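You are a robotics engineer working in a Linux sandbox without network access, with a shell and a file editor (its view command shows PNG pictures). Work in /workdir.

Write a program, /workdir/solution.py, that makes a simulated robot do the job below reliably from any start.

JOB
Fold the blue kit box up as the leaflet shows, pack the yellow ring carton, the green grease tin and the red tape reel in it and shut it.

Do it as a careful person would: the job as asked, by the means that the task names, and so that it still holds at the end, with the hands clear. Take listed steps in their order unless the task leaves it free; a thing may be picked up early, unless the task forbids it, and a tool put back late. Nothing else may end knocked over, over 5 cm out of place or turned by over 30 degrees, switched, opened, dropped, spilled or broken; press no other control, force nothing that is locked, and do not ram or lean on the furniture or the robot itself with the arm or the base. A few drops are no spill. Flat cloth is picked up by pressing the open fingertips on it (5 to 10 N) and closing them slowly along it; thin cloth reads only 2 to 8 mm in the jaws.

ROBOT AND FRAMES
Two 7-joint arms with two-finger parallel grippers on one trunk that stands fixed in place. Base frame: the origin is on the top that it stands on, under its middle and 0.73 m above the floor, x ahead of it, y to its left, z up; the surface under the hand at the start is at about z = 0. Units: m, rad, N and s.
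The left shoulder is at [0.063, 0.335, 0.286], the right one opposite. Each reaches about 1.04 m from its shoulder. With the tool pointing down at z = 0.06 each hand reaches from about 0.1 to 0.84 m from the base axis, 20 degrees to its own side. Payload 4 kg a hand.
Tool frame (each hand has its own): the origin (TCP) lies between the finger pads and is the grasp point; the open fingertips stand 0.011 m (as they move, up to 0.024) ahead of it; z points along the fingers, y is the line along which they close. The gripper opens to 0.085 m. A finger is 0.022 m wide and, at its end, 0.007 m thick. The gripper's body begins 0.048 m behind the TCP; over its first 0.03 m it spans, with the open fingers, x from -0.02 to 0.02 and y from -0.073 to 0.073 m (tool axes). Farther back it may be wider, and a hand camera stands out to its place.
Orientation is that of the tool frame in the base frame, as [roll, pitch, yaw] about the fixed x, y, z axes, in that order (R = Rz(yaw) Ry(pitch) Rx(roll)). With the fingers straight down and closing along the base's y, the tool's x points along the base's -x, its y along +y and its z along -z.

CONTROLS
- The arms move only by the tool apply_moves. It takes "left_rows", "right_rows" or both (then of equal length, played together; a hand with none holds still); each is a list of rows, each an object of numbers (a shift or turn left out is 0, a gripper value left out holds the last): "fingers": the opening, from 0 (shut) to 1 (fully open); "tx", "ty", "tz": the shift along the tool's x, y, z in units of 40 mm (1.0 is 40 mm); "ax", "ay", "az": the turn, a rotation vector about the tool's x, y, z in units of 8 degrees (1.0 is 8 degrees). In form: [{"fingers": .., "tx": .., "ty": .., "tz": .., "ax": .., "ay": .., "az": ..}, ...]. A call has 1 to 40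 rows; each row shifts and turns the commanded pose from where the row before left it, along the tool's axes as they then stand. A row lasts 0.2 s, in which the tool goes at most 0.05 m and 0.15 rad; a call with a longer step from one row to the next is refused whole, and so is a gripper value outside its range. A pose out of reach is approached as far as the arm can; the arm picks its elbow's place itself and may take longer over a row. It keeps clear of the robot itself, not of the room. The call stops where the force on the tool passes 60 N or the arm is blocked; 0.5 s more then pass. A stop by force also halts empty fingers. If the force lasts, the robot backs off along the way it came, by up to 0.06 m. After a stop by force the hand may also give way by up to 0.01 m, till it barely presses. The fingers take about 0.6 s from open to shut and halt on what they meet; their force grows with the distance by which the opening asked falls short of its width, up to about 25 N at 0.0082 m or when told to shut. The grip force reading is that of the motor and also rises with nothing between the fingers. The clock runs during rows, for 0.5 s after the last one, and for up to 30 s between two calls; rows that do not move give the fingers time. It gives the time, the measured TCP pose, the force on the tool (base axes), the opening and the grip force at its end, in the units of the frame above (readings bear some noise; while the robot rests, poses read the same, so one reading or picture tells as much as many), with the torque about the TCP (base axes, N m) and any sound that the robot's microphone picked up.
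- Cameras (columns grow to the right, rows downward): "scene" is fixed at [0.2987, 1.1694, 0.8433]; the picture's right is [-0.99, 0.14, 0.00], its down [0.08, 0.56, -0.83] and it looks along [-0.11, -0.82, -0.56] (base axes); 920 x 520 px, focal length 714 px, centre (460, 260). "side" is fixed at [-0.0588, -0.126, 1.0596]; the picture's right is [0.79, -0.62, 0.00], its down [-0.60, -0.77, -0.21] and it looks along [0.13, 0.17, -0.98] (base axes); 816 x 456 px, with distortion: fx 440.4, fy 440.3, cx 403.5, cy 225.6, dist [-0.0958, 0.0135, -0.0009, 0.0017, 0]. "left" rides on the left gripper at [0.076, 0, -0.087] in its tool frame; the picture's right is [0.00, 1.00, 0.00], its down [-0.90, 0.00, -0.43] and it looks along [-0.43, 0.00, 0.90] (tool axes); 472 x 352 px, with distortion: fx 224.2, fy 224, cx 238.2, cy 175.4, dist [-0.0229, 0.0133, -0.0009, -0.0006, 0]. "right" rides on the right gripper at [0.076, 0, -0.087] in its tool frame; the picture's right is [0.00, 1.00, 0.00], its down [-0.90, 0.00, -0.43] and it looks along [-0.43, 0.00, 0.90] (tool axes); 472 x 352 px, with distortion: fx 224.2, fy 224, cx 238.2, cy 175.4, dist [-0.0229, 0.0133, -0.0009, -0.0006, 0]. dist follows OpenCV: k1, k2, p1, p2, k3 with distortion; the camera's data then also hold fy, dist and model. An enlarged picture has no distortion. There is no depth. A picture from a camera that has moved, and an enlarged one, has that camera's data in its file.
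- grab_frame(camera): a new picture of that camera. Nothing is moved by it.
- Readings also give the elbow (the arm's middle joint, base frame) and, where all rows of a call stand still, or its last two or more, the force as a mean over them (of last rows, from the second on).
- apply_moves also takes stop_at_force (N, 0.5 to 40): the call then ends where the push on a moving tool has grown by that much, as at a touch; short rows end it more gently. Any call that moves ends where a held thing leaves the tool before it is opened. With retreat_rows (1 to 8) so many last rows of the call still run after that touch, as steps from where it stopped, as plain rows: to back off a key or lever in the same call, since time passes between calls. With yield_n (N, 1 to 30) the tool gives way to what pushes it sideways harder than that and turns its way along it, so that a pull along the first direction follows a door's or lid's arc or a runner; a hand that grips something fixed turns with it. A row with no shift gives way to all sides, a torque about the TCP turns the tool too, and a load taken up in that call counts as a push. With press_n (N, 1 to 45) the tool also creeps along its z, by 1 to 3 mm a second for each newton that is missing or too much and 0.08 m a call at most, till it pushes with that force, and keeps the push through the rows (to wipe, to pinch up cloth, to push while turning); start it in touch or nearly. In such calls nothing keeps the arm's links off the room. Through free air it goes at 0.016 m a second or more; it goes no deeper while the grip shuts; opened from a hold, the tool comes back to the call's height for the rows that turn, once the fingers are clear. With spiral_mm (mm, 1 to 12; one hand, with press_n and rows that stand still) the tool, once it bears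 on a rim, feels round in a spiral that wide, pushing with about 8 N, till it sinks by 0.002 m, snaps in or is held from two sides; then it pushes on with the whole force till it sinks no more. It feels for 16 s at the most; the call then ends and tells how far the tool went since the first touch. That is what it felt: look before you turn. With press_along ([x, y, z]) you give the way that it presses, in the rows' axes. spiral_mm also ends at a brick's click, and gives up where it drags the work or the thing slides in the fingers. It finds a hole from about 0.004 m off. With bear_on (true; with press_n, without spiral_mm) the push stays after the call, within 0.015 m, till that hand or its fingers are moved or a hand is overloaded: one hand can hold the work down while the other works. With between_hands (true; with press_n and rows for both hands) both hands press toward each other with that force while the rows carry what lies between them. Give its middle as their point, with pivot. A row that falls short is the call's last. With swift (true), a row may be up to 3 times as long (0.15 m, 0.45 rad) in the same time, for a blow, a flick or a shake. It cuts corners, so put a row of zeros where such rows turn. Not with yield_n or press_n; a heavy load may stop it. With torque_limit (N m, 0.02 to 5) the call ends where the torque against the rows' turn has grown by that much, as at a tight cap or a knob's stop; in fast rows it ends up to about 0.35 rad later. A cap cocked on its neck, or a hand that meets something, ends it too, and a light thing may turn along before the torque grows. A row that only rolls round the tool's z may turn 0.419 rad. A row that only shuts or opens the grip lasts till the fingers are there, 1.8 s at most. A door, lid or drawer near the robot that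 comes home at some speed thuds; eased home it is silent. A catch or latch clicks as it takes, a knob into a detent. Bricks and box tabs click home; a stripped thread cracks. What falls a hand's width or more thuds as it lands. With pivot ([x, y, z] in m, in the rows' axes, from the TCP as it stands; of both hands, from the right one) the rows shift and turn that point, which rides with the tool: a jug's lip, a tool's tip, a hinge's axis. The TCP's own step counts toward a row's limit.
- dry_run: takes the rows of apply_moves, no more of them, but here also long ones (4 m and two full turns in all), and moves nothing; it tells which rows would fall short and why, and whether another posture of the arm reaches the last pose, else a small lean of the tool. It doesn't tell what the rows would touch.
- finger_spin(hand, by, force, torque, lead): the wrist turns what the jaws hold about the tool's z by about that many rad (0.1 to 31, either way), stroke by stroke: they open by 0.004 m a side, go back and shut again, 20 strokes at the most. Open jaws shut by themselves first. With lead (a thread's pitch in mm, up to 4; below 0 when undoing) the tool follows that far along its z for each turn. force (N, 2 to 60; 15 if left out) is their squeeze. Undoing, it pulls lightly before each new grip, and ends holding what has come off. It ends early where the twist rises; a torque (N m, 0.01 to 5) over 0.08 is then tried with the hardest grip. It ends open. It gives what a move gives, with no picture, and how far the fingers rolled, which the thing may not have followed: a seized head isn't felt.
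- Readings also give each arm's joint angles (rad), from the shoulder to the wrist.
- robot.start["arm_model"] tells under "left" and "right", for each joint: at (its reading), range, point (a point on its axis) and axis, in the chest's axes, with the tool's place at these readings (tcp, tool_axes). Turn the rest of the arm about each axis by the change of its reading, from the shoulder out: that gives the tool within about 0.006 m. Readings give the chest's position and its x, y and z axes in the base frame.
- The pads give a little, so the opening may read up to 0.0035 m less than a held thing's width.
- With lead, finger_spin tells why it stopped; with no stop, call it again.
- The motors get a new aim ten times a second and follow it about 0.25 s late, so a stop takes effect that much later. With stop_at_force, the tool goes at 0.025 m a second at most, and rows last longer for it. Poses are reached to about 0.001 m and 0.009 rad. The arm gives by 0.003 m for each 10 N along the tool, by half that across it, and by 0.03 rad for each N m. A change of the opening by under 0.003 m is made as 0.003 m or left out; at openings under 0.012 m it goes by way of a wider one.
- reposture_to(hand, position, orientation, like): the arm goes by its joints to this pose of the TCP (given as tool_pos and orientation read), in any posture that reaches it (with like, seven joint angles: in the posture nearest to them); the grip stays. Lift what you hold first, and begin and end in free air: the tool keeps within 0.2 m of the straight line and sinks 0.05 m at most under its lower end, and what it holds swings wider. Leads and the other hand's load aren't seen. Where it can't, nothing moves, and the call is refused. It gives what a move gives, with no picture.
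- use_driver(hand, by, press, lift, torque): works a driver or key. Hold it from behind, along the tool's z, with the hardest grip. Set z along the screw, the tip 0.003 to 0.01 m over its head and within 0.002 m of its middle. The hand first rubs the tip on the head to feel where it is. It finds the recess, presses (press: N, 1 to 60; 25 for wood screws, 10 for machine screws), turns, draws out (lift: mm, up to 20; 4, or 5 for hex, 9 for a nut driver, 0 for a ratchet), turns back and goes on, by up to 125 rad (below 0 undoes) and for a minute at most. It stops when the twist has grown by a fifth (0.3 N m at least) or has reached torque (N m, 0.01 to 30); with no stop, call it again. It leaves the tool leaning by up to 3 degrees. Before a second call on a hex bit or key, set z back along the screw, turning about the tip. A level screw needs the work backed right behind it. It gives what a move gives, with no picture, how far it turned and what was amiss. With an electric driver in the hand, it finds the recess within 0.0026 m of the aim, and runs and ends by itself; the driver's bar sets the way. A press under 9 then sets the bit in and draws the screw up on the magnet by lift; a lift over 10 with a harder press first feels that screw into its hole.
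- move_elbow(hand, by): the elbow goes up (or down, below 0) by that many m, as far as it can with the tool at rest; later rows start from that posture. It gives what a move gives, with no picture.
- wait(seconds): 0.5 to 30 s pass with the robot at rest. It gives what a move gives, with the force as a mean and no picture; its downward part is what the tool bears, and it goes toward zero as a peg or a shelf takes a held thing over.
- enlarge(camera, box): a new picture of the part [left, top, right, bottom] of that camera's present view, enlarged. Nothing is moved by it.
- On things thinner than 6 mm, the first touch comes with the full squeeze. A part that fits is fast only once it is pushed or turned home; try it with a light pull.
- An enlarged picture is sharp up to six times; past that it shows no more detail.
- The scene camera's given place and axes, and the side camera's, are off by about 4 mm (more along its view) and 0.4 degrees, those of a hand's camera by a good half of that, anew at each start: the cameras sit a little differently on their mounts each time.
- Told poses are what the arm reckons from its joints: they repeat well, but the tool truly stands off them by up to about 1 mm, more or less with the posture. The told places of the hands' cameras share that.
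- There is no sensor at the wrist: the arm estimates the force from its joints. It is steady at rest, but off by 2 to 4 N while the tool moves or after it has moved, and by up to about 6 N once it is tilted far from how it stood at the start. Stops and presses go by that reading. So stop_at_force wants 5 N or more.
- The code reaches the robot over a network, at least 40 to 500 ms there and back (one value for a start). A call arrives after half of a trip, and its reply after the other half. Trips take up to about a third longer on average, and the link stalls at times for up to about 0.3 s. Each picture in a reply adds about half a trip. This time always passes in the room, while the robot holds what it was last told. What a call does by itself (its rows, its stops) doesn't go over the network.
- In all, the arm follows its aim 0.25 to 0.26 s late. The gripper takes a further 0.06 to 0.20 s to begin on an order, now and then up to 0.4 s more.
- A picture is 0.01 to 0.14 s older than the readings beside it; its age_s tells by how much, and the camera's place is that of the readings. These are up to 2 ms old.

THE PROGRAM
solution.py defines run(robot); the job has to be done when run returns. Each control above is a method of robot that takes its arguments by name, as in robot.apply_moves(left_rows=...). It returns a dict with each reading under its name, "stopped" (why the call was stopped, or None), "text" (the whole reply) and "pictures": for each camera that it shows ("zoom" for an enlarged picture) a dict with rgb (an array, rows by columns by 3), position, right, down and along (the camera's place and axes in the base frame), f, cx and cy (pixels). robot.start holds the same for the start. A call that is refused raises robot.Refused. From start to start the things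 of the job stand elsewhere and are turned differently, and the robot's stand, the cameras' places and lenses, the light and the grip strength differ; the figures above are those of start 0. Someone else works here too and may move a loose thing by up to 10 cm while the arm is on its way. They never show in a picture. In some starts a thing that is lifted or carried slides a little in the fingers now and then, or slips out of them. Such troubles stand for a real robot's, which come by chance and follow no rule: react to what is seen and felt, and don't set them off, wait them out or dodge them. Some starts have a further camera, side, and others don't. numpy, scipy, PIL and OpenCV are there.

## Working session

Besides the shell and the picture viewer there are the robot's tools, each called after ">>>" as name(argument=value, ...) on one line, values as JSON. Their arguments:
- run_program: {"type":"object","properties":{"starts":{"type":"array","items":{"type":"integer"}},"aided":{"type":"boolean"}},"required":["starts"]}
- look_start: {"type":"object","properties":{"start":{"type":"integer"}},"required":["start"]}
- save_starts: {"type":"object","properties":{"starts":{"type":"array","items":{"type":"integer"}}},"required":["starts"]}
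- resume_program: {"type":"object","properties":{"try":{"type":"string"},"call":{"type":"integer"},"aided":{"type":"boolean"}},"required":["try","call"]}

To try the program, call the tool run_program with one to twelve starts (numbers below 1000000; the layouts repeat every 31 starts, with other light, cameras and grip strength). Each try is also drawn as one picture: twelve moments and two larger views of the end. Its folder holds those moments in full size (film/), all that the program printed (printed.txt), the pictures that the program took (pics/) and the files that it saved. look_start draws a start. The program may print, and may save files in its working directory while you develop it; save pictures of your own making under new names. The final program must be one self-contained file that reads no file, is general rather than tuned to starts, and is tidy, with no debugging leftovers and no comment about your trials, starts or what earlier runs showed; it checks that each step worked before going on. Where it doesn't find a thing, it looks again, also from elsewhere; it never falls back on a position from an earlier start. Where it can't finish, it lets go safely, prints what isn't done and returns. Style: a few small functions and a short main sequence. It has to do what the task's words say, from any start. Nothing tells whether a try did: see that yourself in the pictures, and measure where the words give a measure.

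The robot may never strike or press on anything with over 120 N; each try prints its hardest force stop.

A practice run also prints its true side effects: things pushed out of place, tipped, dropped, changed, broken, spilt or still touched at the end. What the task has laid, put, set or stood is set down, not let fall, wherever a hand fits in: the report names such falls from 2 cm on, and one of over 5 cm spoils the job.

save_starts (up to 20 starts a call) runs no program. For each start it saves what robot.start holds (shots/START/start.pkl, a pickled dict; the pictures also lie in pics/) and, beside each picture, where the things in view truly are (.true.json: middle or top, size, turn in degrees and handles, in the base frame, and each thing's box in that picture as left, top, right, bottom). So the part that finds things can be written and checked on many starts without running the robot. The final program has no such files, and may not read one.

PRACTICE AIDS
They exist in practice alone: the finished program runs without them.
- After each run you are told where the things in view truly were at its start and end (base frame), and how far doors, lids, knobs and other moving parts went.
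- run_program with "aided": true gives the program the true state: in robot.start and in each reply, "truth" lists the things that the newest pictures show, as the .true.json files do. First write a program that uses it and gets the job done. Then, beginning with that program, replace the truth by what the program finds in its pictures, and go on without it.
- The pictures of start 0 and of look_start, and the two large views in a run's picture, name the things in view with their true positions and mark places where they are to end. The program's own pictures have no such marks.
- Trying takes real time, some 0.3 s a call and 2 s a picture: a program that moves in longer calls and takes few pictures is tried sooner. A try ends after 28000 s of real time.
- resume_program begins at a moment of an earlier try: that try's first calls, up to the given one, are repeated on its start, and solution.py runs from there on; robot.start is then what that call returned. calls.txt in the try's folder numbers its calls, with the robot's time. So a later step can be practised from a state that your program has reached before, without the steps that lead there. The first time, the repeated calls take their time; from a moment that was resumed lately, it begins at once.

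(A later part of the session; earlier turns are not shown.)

>>> resume_program(try="080_start15", call=23, aided=true)

```text
start 15: the program ran to its end; ended at 78 s after 34 calls; force stops 0; side effects: kit box is still touched; picture: runs/081_start15/film.png
truly, at the start (base frame, m): blue kit box middle [0.182, 0.123, 0.002], turned -177.0 degrees; yellow ring carton middle [0.303, 0.365, 0.009], turned -122.0 degrees; blue kit box inside top [0.182, 0.122, 0.003], turned -177.0 degrees; green grease tin middle [0.04, -0.179, 0.009], turned -93.0 degrees; red tape reel middle [0.27, -0.253, 0.009], turned -14.0 degrees; leaflet middle [0.524, 0.071, 0.133], turned -88.0 degrees; blue kit box left lid wing middle [0.283, -0.072, 0.002], turned to 0.0 degrees (shut 90.0, open 0.0); blue kit box left back ear middle [0.287, 0.027, 0.002], turned to 0.0 degrees (shut 90.0, open 0.0); blue kit box left front ear middle [0.279, 0.23, 0.002], turned to 0.0 degrees (shut 90.0, open 0.0); blue kit box lid middle [0.191, -0.074, 0.002], turned to 0.0 degrees (shut 90.0, open 0.0); blue kit box lid flap middle [0.195, -0.165, 0.002], turned to 0.0 degrees (shut 90.0, open 0.0); blue kit box left side middle [0.283, 0.128, 0.002], turned to 0.0 degrees (shut 90.0, open 0.0); blue kit box back wall middle [0.187, 0.022, 0.002], turned to -0.0 degrees (shut 90.0, open 0.0); blue kit box inner wall middle [0.176, 0.27, 0.002], turned to 0.0 degrees (shut 90.0, open 0.0); blue kit box wall top middle [0.177, 0.247, 0.002], turned to 0.0 degrees (shut 90.0, open 0.0); blue kit box front wall middle [0.178, 0.224, 0.002], turned to -0.0 degrees (shut 90.0, open 0.0)
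truly, at the end (base frame, m): blue kit box middle [0.18, 0.124, 0.001], turned -177.0 degrees; yellow ring carton middle [0.303, 0.365, 0.009], turned -122.0 degrees; blue kit box inside top [0.18, 0.122, 0.003], turned -177.0 degrees; green grease tin middle [0.04, -0.179, 0.009], turned -93.0 degrees; red tape reel middle [0.27, -0.253, 0.009], turned -14.0 degrees; blue kit box left side middle [0.281, 0.129, 0.002], turned to 0.1 degrees (shut 90.0, open 0.0); blue kit box back wall middle [0.185, 0.023, 0.002], turned to 0.3 degrees (shut 90.0, open 0.0); blue kit box right back ear middle [0.084, 0.019, 0.002], turned to 0.7 degrees (shut 90.0, open 0.0); blue kit box left back ear middle [0.285, 0.028, 0.002], turned to 0.2 degrees (shut 90.0, open 0.0); blue kit box right side middle [0.079, 0.119, 0.002], turned to 0.2 degrees (shut 90.0, open 0.0); blue kit box left front ear middle [0.276, 0.231, 0.002], turned to -0.0 degrees (shut 90.0, open 0.0); blue kit box lid middle [0.189, -0.073, 0.002], turned to -0.1 degrees (shut 90.0, open 0.0); blue kit box right lid wing middle [0.098, -0.08, 0.002], turned to -0.0 degrees (shut 90.0, open 0.0); blue kit box front wall middle [0.175, 0.225, 0.002], turned to -0.0 degrees (shut 90.0, open 0.0); blue kit box wall top middle [0.174, 0.248, 0.002], turned to -0.0 degrees (shut 90.0, open 0.0); blue kit box right front ear middle [0.074, 0.222, 0.002], turned to -0.0 degrees (shut 90.0, open 0.0)
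truly, parts that move: blue kit box left lid wing turns from 90 (shut) to 0 (open) degrees: 0 at the start, 0 to 0 on the way, 0 at the end; blue kit box left back ear turns from 90 (shut) to 0 (open) degrees: 0 at the start, 0 to 0.2 on the way, 0.2 at the end; blue kit box left front ear turns from 90 (shut) to 0 (open) degrees: 0 at the start, 0 to 0 on the way, -0 at the end; blue kit box lid turns from 90 (shut) to 0 (open) degrees: 0 at the start, -0.1 to 0 on the way, -0.1 at the end; blue kit box lid flap turns from 90 (shut) to 0 (open) degrees: 0 at the start, 0 to 0 on the way, 0 at the end; blue kit box left side turns from 90 (shut) to 0 (open) degrees: 0 at the start, 0 to 14.3 on the way, 0.1 at the end; blue kit box back wall turns from 90 (shut) to 0 (open) degrees: -0 at the start, -0 to 0.3 on the way, 0.3 at the end; blue kit box inner wall turns from 90 (shut) to 0 (open) degrees: 0 at the start, 0 to 0 on the way, 0 at the end
{'side': 1, 'hold_x': 40, 'hold_y': 49, 'hold_yaw': 114, 'hold_lean': 30, 'hold_sway': 7, 'camera': 1, 'along': -22, 'roll': 6, 'squeeze': 9}
[23 40s] left side L0/0
a0.0 z-0.1 m0.1,-2.1 pen0.9,-0.1 y-9.9 F13,4,1 w47.3 t3.0
a1.9 z1.2 m0.1,-2.1 pen1.2,0.2 y-9.7 F13,3,-2 w47.3 t3.2
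a4.2 z2.7 m0.2,-2.0 pen1.1,0.4 y-11.9 F13,2,-2 w47.3 t3.4
a6.3 z4.1 m0.2,-2.0 pen1.5,0.9 y-11.7 F12,3,-3 w47.3 t3.4
a8.0 z5.2 m0.3,-1.8 pen2.3,1.7 y-11.2 F12,3,-3 w46.7 t3.4
a10.4 z6.7 m0.4,-1.7 pen1.4,0.8 y-11.1 F12,4,-3 w46.7 t3.4
a13.0 z8.9 m-0.1,-2.2 pen1.9,1.3 y-11.8 F11,4,-3 w46.7 t3.5
a14.3 z10.1 m-0.4,-2.6 pen2.1,1.5 y-11.9 F11,3,-4 w46.7 t3.6
a0.1 z11.6 m-11.5,-13.6 pen12.0,11.5 y-11.7 F-0,-1,-2 w45.2 t4.4
a0.1 z13.2 m-13.1,-15.2 pen11.7,11.2 y-11.6 F-1,-0,-2 w45.2 t4.4
end 77s cpu 1
```

>>> resume_program(try="080_start11", call=22, aided=true)

```text
start 11: the program ran to its end; ended at 78 s after 32 calls; force stops 0; side effects: kit box is still touched; picture: runs/082_start11/film.png
truly, at the start (base frame, m): blue kit box middle [0.229, 0.183, 0.002], turned 165.0 degrees; yellow ring carton middle [0.18, 0.537, 0.009], turned 111.0 degrees; blue kit box inside top [0.229, 0.181, 0.003], turned 165.0 degrees; green grease tin middle [0.291, -0.16, 0.009], turned -126.0 degrees; red tape reel middle [0.099, -0.174, 0.009], turned 41.0 degrees; blue kit box left back ear middle [0.3, 0.059, 0.002], turned to 0.0 degrees (shut 90.0, open 0.0); blue kit box left lid wing middle [0.266, -0.034, 0.002], turned to 0.0 degrees (shut 90.0, open 0.0); blue kit box left side middle [0.327, 0.156, 0.002], turned to 0.0 degrees (shut 90.0, open 0.0); leaflet middle [0.503, 0.247, 0.133], turned -87.0 degrees; blue kit box back wall middle [0.203, 0.085, 0.002], turned to -0.0 degrees (shut 90.0, open 0.0); blue kit box lid middle [0.178, -0.007, 0.002], turned to 0.0 degrees (shut 90.0, open 0.0); blue kit box left front ear middle [0.354, 0.255, 0.002], turned to 0.0 degrees (shut 90.0, open 0.0); blue kit box lid flap middle [0.154, -0.096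, 0.002], turned to 0.0 degrees (shut 90.0, open 0.0); blue kit box inner wall middle [0.268, 0.324, 0.002], turned to 0.0 degrees (shut 90.0, open 0.0); blue kit box wall top middle [0.262, 0.303, 0.002], turned to 0.0 degrees (shut 90.0, open 0.0); blue kit box right lid wing middle [0.089, 0.014, 0.002], turned to 0.0 degrees (shut 90.0, open 0.0)
truly, at the end (base frame, m): blue kit box middle [0.215, 0.185, 0.002], turned 166.0 degrees; yellow ring carton middle [0.18, 0.537, 0.009], turned 111.0 degrees; blue kit box inside top [0.215, 0.184, 0.003], turned 166.0 degrees; green grease tin middle [0.291, -0.16, 0.009], turned -126.0 degrees; red tape reel middle [0.099, -0.174, 0.009], turned 41.0 degrees; blue kit box left side middle [0.314, 0.161, 0.002], turned to 1.4 degrees (shut 90.0, open 0.0); blue kit box left front ear middle [0.338, 0.261, 0.002], turned to -0.0 degrees (shut 90.0, open 0.0); blue kit box right side middle [0.117, 0.209, 0.002], turned to 0.1 degrees (shut 90.0, open 0.0); blue kit box front wall middle [0.239, 0.284, 0.002], turned to 0.0 degrees (shut 90.0, open 0.0); blue kit box back wall middle [0.191, 0.087, 0.002], turned to 0.0 degrees (shut 90.0, open 0.0); blue kit box wall top middle [0.245, 0.306, 0.002], turned to -0.0 degrees (shut 90.0, open 0.0); blue kit box right front ear middle [0.141, 0.309, 0.002], turned to 0.0 degrees (shut 90.0, open 0.0); blue kit box right back ear middle [0.093, 0.112, 0.002], turned to 0.1 degrees (shut 90.0, open 0.0); blue kit box left back ear middle [0.289, 0.064, 0.002], turned to 0.1 degrees (shut 90.0, open 0.0); blue kit box inner wall middle [0.25, 0.328, 0.002], turned to -0.0 degrees (shut 90.0, open 0.0); leaflet middle [0.503, 0.247, 0.133], turned -87.0 degrees
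truly, parts that move: blue kit box left back ear turns from 90 (shut) to 0 (open) degrees: 0 at the start, 0 to 0.1 on the way, 0.1 at the end; blue kit box left lid wing turns from 90 (shut) to 0 (open) degrees: 0 at the start, 0 to 0 on the way, 0 at the end; blue kit box left side turns from 90 (shut) to 0 (open) degrees: 0 at the start, 0 to 1.4 on the way, 1.4 at the end; blue kit box back wall turns from 90 (shut) to 0 (open) degrees: -0 at the start, -0 to 0.1 on the way, 0 at the end; blue kit box lid turns from 90 (shut) to 0 (open) degrees: 0 at the start, 0 to 0 on the way, 0 at the end; blue kit box left front ear turns from 90 (shut) to 0 (open) degrees: 0 at the start, 0 to 0 on the way, -0 at the end; blue kit box lid flap turns from 90 (shut) to 0 (open) degrees: 0 at the start, 0 to 0 on the way, 0 at the end; blue kit box inner wall turns from 90 (shut) to 0 (open) degrees: 0 at the start, 0 to 0 on the way, -0 at the end
{'side': 1, 'hold_x': 40, 'hold_y': -9, 'hold_yaw': -53, 'hold_lean': -22, 'hold_sway': 3, 'camera': -1, 'along': 38, 'roll': 11, 'squeeze': 9}
[22 39s] left side L0/0
a0.0 z0.1 m-0.1,-4.3 pen0.7,-0.3 y48.6 F14,2,7 w48.4 t2.3
a1.2 z1.1 m-0.3,-4.6 pen0.5,-0.0 y47.8 F1,1,2 w45.1 t2.5
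a0.2 z1.9 m-1.8,-6.1 pen1.8,1.1 y47.4 F2,0,-0 w45.6 t3.9
a1.0 z2.5 m-1.8,-6.2 pen1.8,1.1 y47.5 F2,-1,0 w45.6 t4.0
a1.4 z4.9 m-3.9,-8.3 pen2.8,2.1 y47.1 F1,1,1 w45.1 t4.1
a1.4 z6.2 m-5.2,-9.6 pen2.9,2.2 y47.3 F1,-0,0 w45.1 t4.0
a1.4 z7.8 m-6.8,-11.2 pen3.0,2.4 y47.2 F1,0,0 w45.1 t4.0
a1.4 z9.8 m-8.8,-13.2 pen3.4,2.8 y47.2 F-0,-0,-1 w45.1 t4.0
a1.4 z11.3 m-10.3,-14.7 pen3.5,2.8 y47.0 F0,-0,-1 w45.1 t4.0
a1.4 z13.3 m-12.3,-16.7 pen4.8,4.1 y46.9 F-1,1,0 w45.1 t4.0
end 77s cpu 2
```

```bash
cd /workdir && wc -l src/*.py && ls exp && ls runs | tail -20 && cat mk2
```

```text
  315 src/a_geom.py
  361 src/b_vision.py
  451 src/c_motion.py
  403 src/d_jobs.py
   25 src/dev.py
  248 src/e_main.py
 1803 total
e1.py
e10.py
e11.py
e12.py
e13.py
e14.py
e15.py
e16.py
e17.py
e18.py
e19.py
e2.py
e20.py
e21.py
e22.py
e23.py
e24.py
e25.py
e26.py
e27.py
e28.py
e29.py
e3.py
e30.py
e31.py
e32.py
e33.py
e34.py
e4.py
e5.py
e6.py
e7.py
e8.py
e9.py
r1.py
s1.py
w.py
x0.py
x1.py
x10.py
x11.py
x12.py
x2.py
x3.py
x4.py
x5.py
x6.py
x7.py
x8.py
x9.py
064_start8
065_start8
066_start3
066_start4
066_start6
066_start9
067_start4
068_start9
069_start0
069_start11
069_start14
069_start15
069_start17
069_start5
080_start11
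080_start14
080_start15
080_start5
081_start15
082_start11
#!/bin/sh
cd /workdir; cat src/a_geom.py src/b_vision.py src/c_motion.py $(ls src/d_*.py src/e_*.py 2>/dev/null) src/dev.py "$@" > solution.py
```

```bash
cd /workdir && cat src/a_geom.py
```

```text
"""Fold the blue kit box, pack the carton, the tin and the reel in it and shut it.

Lengths are in mm and angles in degrees, except where the robot is spoken to.
Poses are 4 x 4 matrices, and most functions take whole arrays of them.
"""
import re
from collections import Counter, namedtuple
from functools import partial
from types import SimpleNamespace

import cv2
import numpy as np
from scipy import ndimage
from scipy.optimize import least_squares
from scipy.spatial.transform import Rotation

X, Y, Z = range(3)
LEFT, RIGHT = 1, -1
HANDS = {LEFT: "left", RIGHT: "right"}
RNG = np.random.default_rng(0)


class Trouble(Exception):
    """A step did not go as planned."""


# ---------------------------------------------------------------- geometry

def sin(angle):
    return np.sin(np.radians(angle))


def cos(angle):
    return np.cos(np.radians(angle))


def bearing(x, y):
    return np.degrees(np.arctan2(y, x))


def wrap(angle):
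    return (angle + 180) % 360 - 180


def length(vectors):
    return np.sqrt(np.einsum("...i,...i", vectors, vectors))


def shift(x=0.0, y=0.0, z=0.0):
    pose = np.tile(np.eye(4), np.broadcast(x, y, z).shape + (1, 1))
    pose[..., 0, 3], pose[..., 1, 3], pose[..., 2, 3] = x, y, z
    return pose


def turn(axis, angle):
    i, j = (axis + 1) % 3, (axis + 2) % 3
    pose = np.tile(np.eye(4), np.shape(angle) + (1, 1))
    pose[..., i, i] = pose[..., j, j] = cos(angle)
    pose[..., j, i], pose[..., i, j] = sin(angle), -sin(angle)
    return pose


def place(x, y, yaw):
    return shift(x, y) @ turn(Z, yaw)


def spot_of(pose):
    """The x, y and yaw of a pose."""
    return pose[0, 3], pose[1, 3], bearing(pose[0, 0], pose[1, 0])


def inverse(pose):
    return np.linalg.inv(pose)


def apply(pose, points):
    return points @ pose[..., :3, :3].swapaxes(-1, -2) + pose[..., None, :3, 3]


def aim(yaw, lean_x=0.0, lean_y=0.0):
    """Fingers down and hand camera toward yaw, the wrist leaning toward +x and +y."""
    return turn(X, -lean_y) @ turn(Y, lean_x) @ turn(Z, yaw) @ turn(X, 180)


def search(cost, ranges, islands=16, rounds=18, size=24, guess=None, enough=-np.inf):
    """Minimise cost by cross-entropy searches run side by side, dropping the poor ones.

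    ranges maps each name to (low, high) or to a list of choices. cost is given all
    candidates at once, as columns under those names. Returns the best and its cost.
    """
    names = list(ranges)
    chosen = np.array([isinstance(ranges[name], list) for name in names])
    low, high = np.array([(min(ranges[name]), max(ranges[name])) for name in names], float).T
    mean = RNG.uniform(low, high, (islands, len(names)))
    for i, name in enumerate(names):
        if chosen[i]:
            mean[:, i] = RNG.permutation(np.resize(RNG.permutation(ranges[name]), islands))
        if guess and name in guess:
            mean[:max(1, islands // 4), i] = guess[name]
    spread = np.tile(np.where(chosen, 0, (high - low) / 4), (islands, 1))
    best = mean
    for step in range(rounds):
        trials = mean[:, None] + spread[:, None] * RNG.normal(size=(len(mean), size, len(names)))
        trials = np.clip(trials, low, high)
        trials[:, 0], trials[:, 1] = best, mean
        columns = trials.reshape(-1, len(names)).T[..., None]
        costs = cost(SimpleNamespace(**dict(zip(names, columns)))).reshape(-1, size)
        elite = np.take_along_axis(trials, costs.argsort(1)[:, :size // 5, None], 1)
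        spread = 0.55 * spread + 0.5 * np.sqrt(((elite - mean[:, None]) ** 2).mean(1))
        keep = costs.min(1).argsort()[:max(2, len(mean) // 2) if step % 4 == 3 else None]
        best, mean, spread = elite[keep, 0], elite[keep].mean(1), spread[keep]
        if costs.min() <= enough:
            break
    return SimpleNamespace(**dict(zip(names, best[0]))), costs.min()


def one(choice):
    """A result of search in the form in which its cost takes candidates."""
    return SimpleNamespace(**{name: np.full((1, 1), value) for name, value in vars(choice).items()})


# ---------------------------------------------------------------- the arms

UPPER_ARM, FOREARM, WRIST_TO_TOOL = 421, 314, 310
OPEN, PAD_HALF_WIDTH, PAD_THICKNESS = 85, 11, 7
HAND_CAMERA = shift(76, 0, -87) @ turn(Y, -25.5) @ turn(Z, 90)
FINGER_BALLS = 8
PALM_BALLS = [(0, 0, -95, 40), (80, 0, -92, 21), (50, 0, -108, 16), (-46, 0, -100, 26),
              (0, 0, -140, 46), (55, 20, -160, 28), (55, -20, -160, 28), (0, 0, -195, 46)]
HAND_BALLS = FINGER_BALLS + 2 + len(PALM_BALLS)


def tip(width):
    """How far the fingertips stand ahead of the tool's origin at this opening."""
    return np.sqrt(57.5 ** 2 - (37 - (OPEN - width) / 2) ** 2) - 33


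def shoulder(side):
    return shift(60, 330 * side, 286)


def joints(tool, side):
    """Joints 1, 2 and 4 to 7 that put the tool there with the elbow straight up."""
    wrist = tool[..., :3, 3] - WRIST_TO_TOOL * tool[..., :3, 2] - shoulder(side)[..., :3, 3]
    span = np.clip(length(wrist), 150, UPPER_ARM + FOREARM - 1)
    bend = np.arccos((span ** 2 - UPPER_ARM ** 2 - FOREARM ** 2) / (2 * UPPER_ARM * FOREARM))
    azimuth = bearing(wrist[..., 0], wrist[..., 1])
    stoop = (bearing(wrist[..., 2], length(wrist[..., :2]))
             - bearing(UPPER_ARM + FOREARM * np.cos(bend), FOREARM * np.sin(bend)))
    hand = turn(Y, -stoop - np.degrees(bend)) @ turn(Z, -azimuth) @ tool
    return np.stack([azimuth, stoop, np.degrees(bend), bearing(hand[..., 0, 2], hand[..., 1, 2]),
                     bearing(hand[..., 2, 2], length(hand[..., :2, 2])),
                     bearing(hand[..., 2, 0], -hand[..., 2, 1])], -1)


def tool_pose(angles, side):
    azimuth, stoop, bend, twist, nod, roll = np.moveaxis(angles, -1, 0)
    return (shoulder(side) @ turn(Z, azimuth) @ turn(Y, stoop) @ shift(z=UPPER_ARM)
            @ turn(Y, bend) @ shift(z=FOREARM) @ turn(Z, twist) @ turn(Y, nod)
            @ turn(Z, roll + 180) @ shift(z=WRIST_TO_TOOL))


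def elbow_place(angles, side):
    azimuth, stoop = angles[..., 0], angles[..., 1]
    way = np.stack([sin(stoop) * cos(azimuth), sin(stoop) * sin(azimuth), cos(stoop)], -1)
    return shoulder(side)[..., :3, 3] + UPPER_ARM * way


def joint_slack(tool, side, angles):
    """How far, about in mm, the arm is from its limits and from a straight wrist."""
    span = length(tool[..., :3, 3] - WRIST_TO_TOOL * tool[..., :3, 2] - shoulder(side)[..., :3, 3])
    azimuth, _, _, twist, nod, roll = np.moveaxis(angles, -1, 0)
    return np.min([span - 265, 710 - span, 160 - abs(azimuth), 2 * (110 - nod), 155 - abs(roll),
                   150 * (sin(nod) * (cos(twist) + 0.5 * abs(sin(twist))) - 0.2)], 0)


def hand_balls(width):
    """Balls (x, y, z, radius) that cover a hand, in its tool frame; fingers first."""
    end, face = tip(width), width / 2
    finger = [(-6.5, face + 3.5, end - 4.5, 5), (6.5, face + 3.5, end - 4.5, 5),
              (0, face + 4, end - 21, 11), (0, face + 14, end - 46, 18)]
    knuckle = (0, 43 + 0.07 * width, -64 - 0.2 * width, 24)
    return np.array([(x, y * half, z, radius) for x, y, z, radius in finger + [knuckle]
                     for half in (1, -1)] + PALM_BALLS)


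def arm_balls(tool, width, side, angles):
    """Middles and radii of balls that cover hand and arm, for a row of poses and openings."""
    hand = np.array([hand_balls(w) for w in np.broadcast_to(width, tool.shape[-3])])
    top, elbow = shoulder(side)[..., :3, 3], elbow_place(angles, side)
    wrist = tool[..., :3, 3] - WRIST_TO_TOOL * tool[..., :3, 2]
    limbs = ([wrist + 55 * tool[..., :3, 2]] + [wrist + s * (elbow - wrist) for s in (0, .25, .5, .75)]
             + [elbow + s * (top - elbow) for s in (0, .2, .4, .58)])
    middles = np.concatenate([apply(tool, hand[..., :3]), np.stack(limbs, -2)], -2)
    radii = np.r_[hand[0, :, 3], 52, 66, 54, 56, 64, 80, 66, 60, 56]
    return middles.astype(np.float32), radii.astype(np.float32)


def gap_between(first, second):
    """The least gap between two sets of balls."""
    (a, a_radii), (b, b_radii) = first, second
    squares = (a * a).sum(-1)[..., None] + (b * b).sum(-1)[..., None, :] - 2 * a @ b.swapaxes(-1, -2)
    return (np.sqrt(np.maximum(squares, 0)) - (a_radii[:, None] + b_radii)).min((-1, -2))


# ---------------------------------------------------------------- the box and what goes in it

CARD, WALL_HEIGHT, ITEM_HEIGHT = 3, 42, 18
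Panel = namedtuple("Panel", "parent hinge outline")
Block = namedtuple("Block", "into half rounding")


def blank():
    """The flat blank: x across it, y toward the lid. A hinge is (x, y, outward direction)."""
    def mirrored(half):
        return half + [(-x, y) for x, y in half[::-1]]

    panels = {
        "base": Panel(None, None, mirrored([(81.5, -81.6), (81.5, 81.7)])),
        "front wall": Panel("base", (0, -81.6, -90), mirrored([(83, -120.6), (83, -81.6)])),
        "wall top": Panel("front wall", (0, -120.6, -90), mirrored([(79, -127.5), (79, -120.6)])),
        "inner wall": Panel("wall top", (0, -127.5, -90), mirrored([(76, -163.5), (79, -127.5)])),
        "back wall": Panel("base", (0, 81.7, 90), mirrored([(83, 81.7), (83, 120.5)])),
        "lid": Panel("back wall", (0, 120.5, 90), mirrored([(77, 120.5), (77, 273.6)])),
        "lid flap": Panel("lid", (0, 273.6, 90), mirrored([(72, 273.6), (60, 304)]))}
    for name, s in (("left", -1), ("right", 1)):
        side = name + " side"
        for part, parent, (x, y, outward), outline in (
                (" side", "base", (81.5, 0, 90 - 90 * s),
                 [(81.5, -78.3), (120.5, -78.3), (120.5, 78.3), (81.5, 78.3)]),
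                (" front ear", side, (102, -78.3, -90),
                 [(84.5, -127.5), (108, -127.5), (119, -108), (119, -78.3), (84.5, -78.3)]),
                (" back ear", side, (102, 78.3, 90),
                 [(84.5, 78.3), (119, 78.3), (119, 105), (108, 124), (84.5, 124)]),
                (" lid wing", "lid", (77, 208, 90 - 90 * s),
                 [(77, 127), (83, 128), (89, 131.5), (97, 140.5), (103, 150.5), (107.5, 162),
                  (107.5, 255), (77, 266)])):
            panels[name + part] = Panel(parent, (s * x, y, outward),
                                        [(s * u, v) for u, v in outline[::s]])
    return panels


PANELS = blank()
HINGES = list(PANELS)[1:]
BOUNDS = {name: np.c_[(np.min(panel.outline, 0), np.max(panel.outline, 0)), (0, CARD)]
          for name, panel in PANELS.items()}
INSIDE = np.array([(-68, -61), (68, 64.5)])
Item = namedtuple("Item", "colour length width round")
ITEMS = {"ring carton": Item("yellow", 70, 42, False), "grease tin": Item("green", 50, 50, True),
         "tape reel": Item("red", 54, 54, True)}


def folded(angles):
    """For each panel, the move from the flat blank to its place at these hinge angles."""
    poses = {"base": shift()}
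    for name in HINGES:
        hinge = shift(z=CARD / 2) @ place(*PANELS[name].hinge)
        poses[name] = poses[PANELS[name].parent] @ hinge @ turn(Y, -angles[name]) @ inverse(hinge)
    return poses


def border(outline, step):
    """Points along a closed outline, and the outline's direction at each."""
    points, ways = [], []
    for a, b in zip(np.array(outline, float), np.roll(outline, -1, 0)):
        count = int(np.ceil(length(b - a) / step))
        points += [a + (b - a) * (i + 0.5) / count for i in range(count)]
        ways += [(b - a) / length(b - a)] * count
    return np.array(points), np.array(ways)


def lifted(points, z):
    return np.c_[points, np.full(len(points), z)]


def box_points(angles, step, panels=PANELS):
    """Points along the edges of the panels, in the box's frame."""
    return np.vstack([apply(pose, lifted(np.vstack([border(PANELS[name].outline, step)[0],
                                                    PANELS[name].outline]), CARD / 2))
                      for name, pose in folded(angles).items() if name in panels])


def standing(angles, but=()):
    """The panels that stand off the table, as blocks in the box's frame."""
    return [Block(shift(*-BOUNDS[name].mean(0)) @ inverse(pose), np.ptp(BOUNDS[name], axis=0) / 2, 0)
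            for name, pose in folded(angles).items() if name not in but
            and apply(pose, lifted(PANELS[name].outline, 0))[:, 2].max() > 8]


def item_block(name, pose):
    item = ITEMS[name]
    rounding = item.round * item.width / 2
    return Block(inverse(pose @ shift(z=ITEM_HEIGHT / 2)),
                 np.array([item.length / 2 - rounding, item.width / 2 - rounding, ITEM_HEIGHT / 2]), rounding)


def gap_to_blocks(middles, radii, blocks):
    """The least gap between each set of balls and the blocks."""
    points = middles.reshape(-1, 3).T.astype(np.float32)
    gap = np.full(points.shape[1], 999, np.float32)
    for into, half, rounding in blocks:
        into = into.astype(np.float32)
        x, y, z = abs(into[:3, :3] @ points + into[:3, 3:]) - half[:, None].astype(np.float32)
        flat = np.hypot(np.maximum(x, 0), np.maximum(y, 0)) + np.minimum(np.maximum(x, y), 0) - rounding
        gap = np.minimum(gap, np.where(z > 0, np.hypot(np.maximum(flat, 0), z), flat))
    return (gap.reshape(middles.shape[:-1]) - radii).min(-1)


def item_rim(name, z=0.0):
    item = ITEMS[name]
    if item.round:
        ways = np.arange(0, 360, 15)
        return lifted(np.c_[cos(ways), sin(ways)] * item.width / 2, z)
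    corners = np.array([(1, 1), (-1, 1), (-1, -1), (1, -1)]) * (item.length, item.width) / 2
    return lifted(np.r_[corners, border(corners, 20)[0]], z)
```

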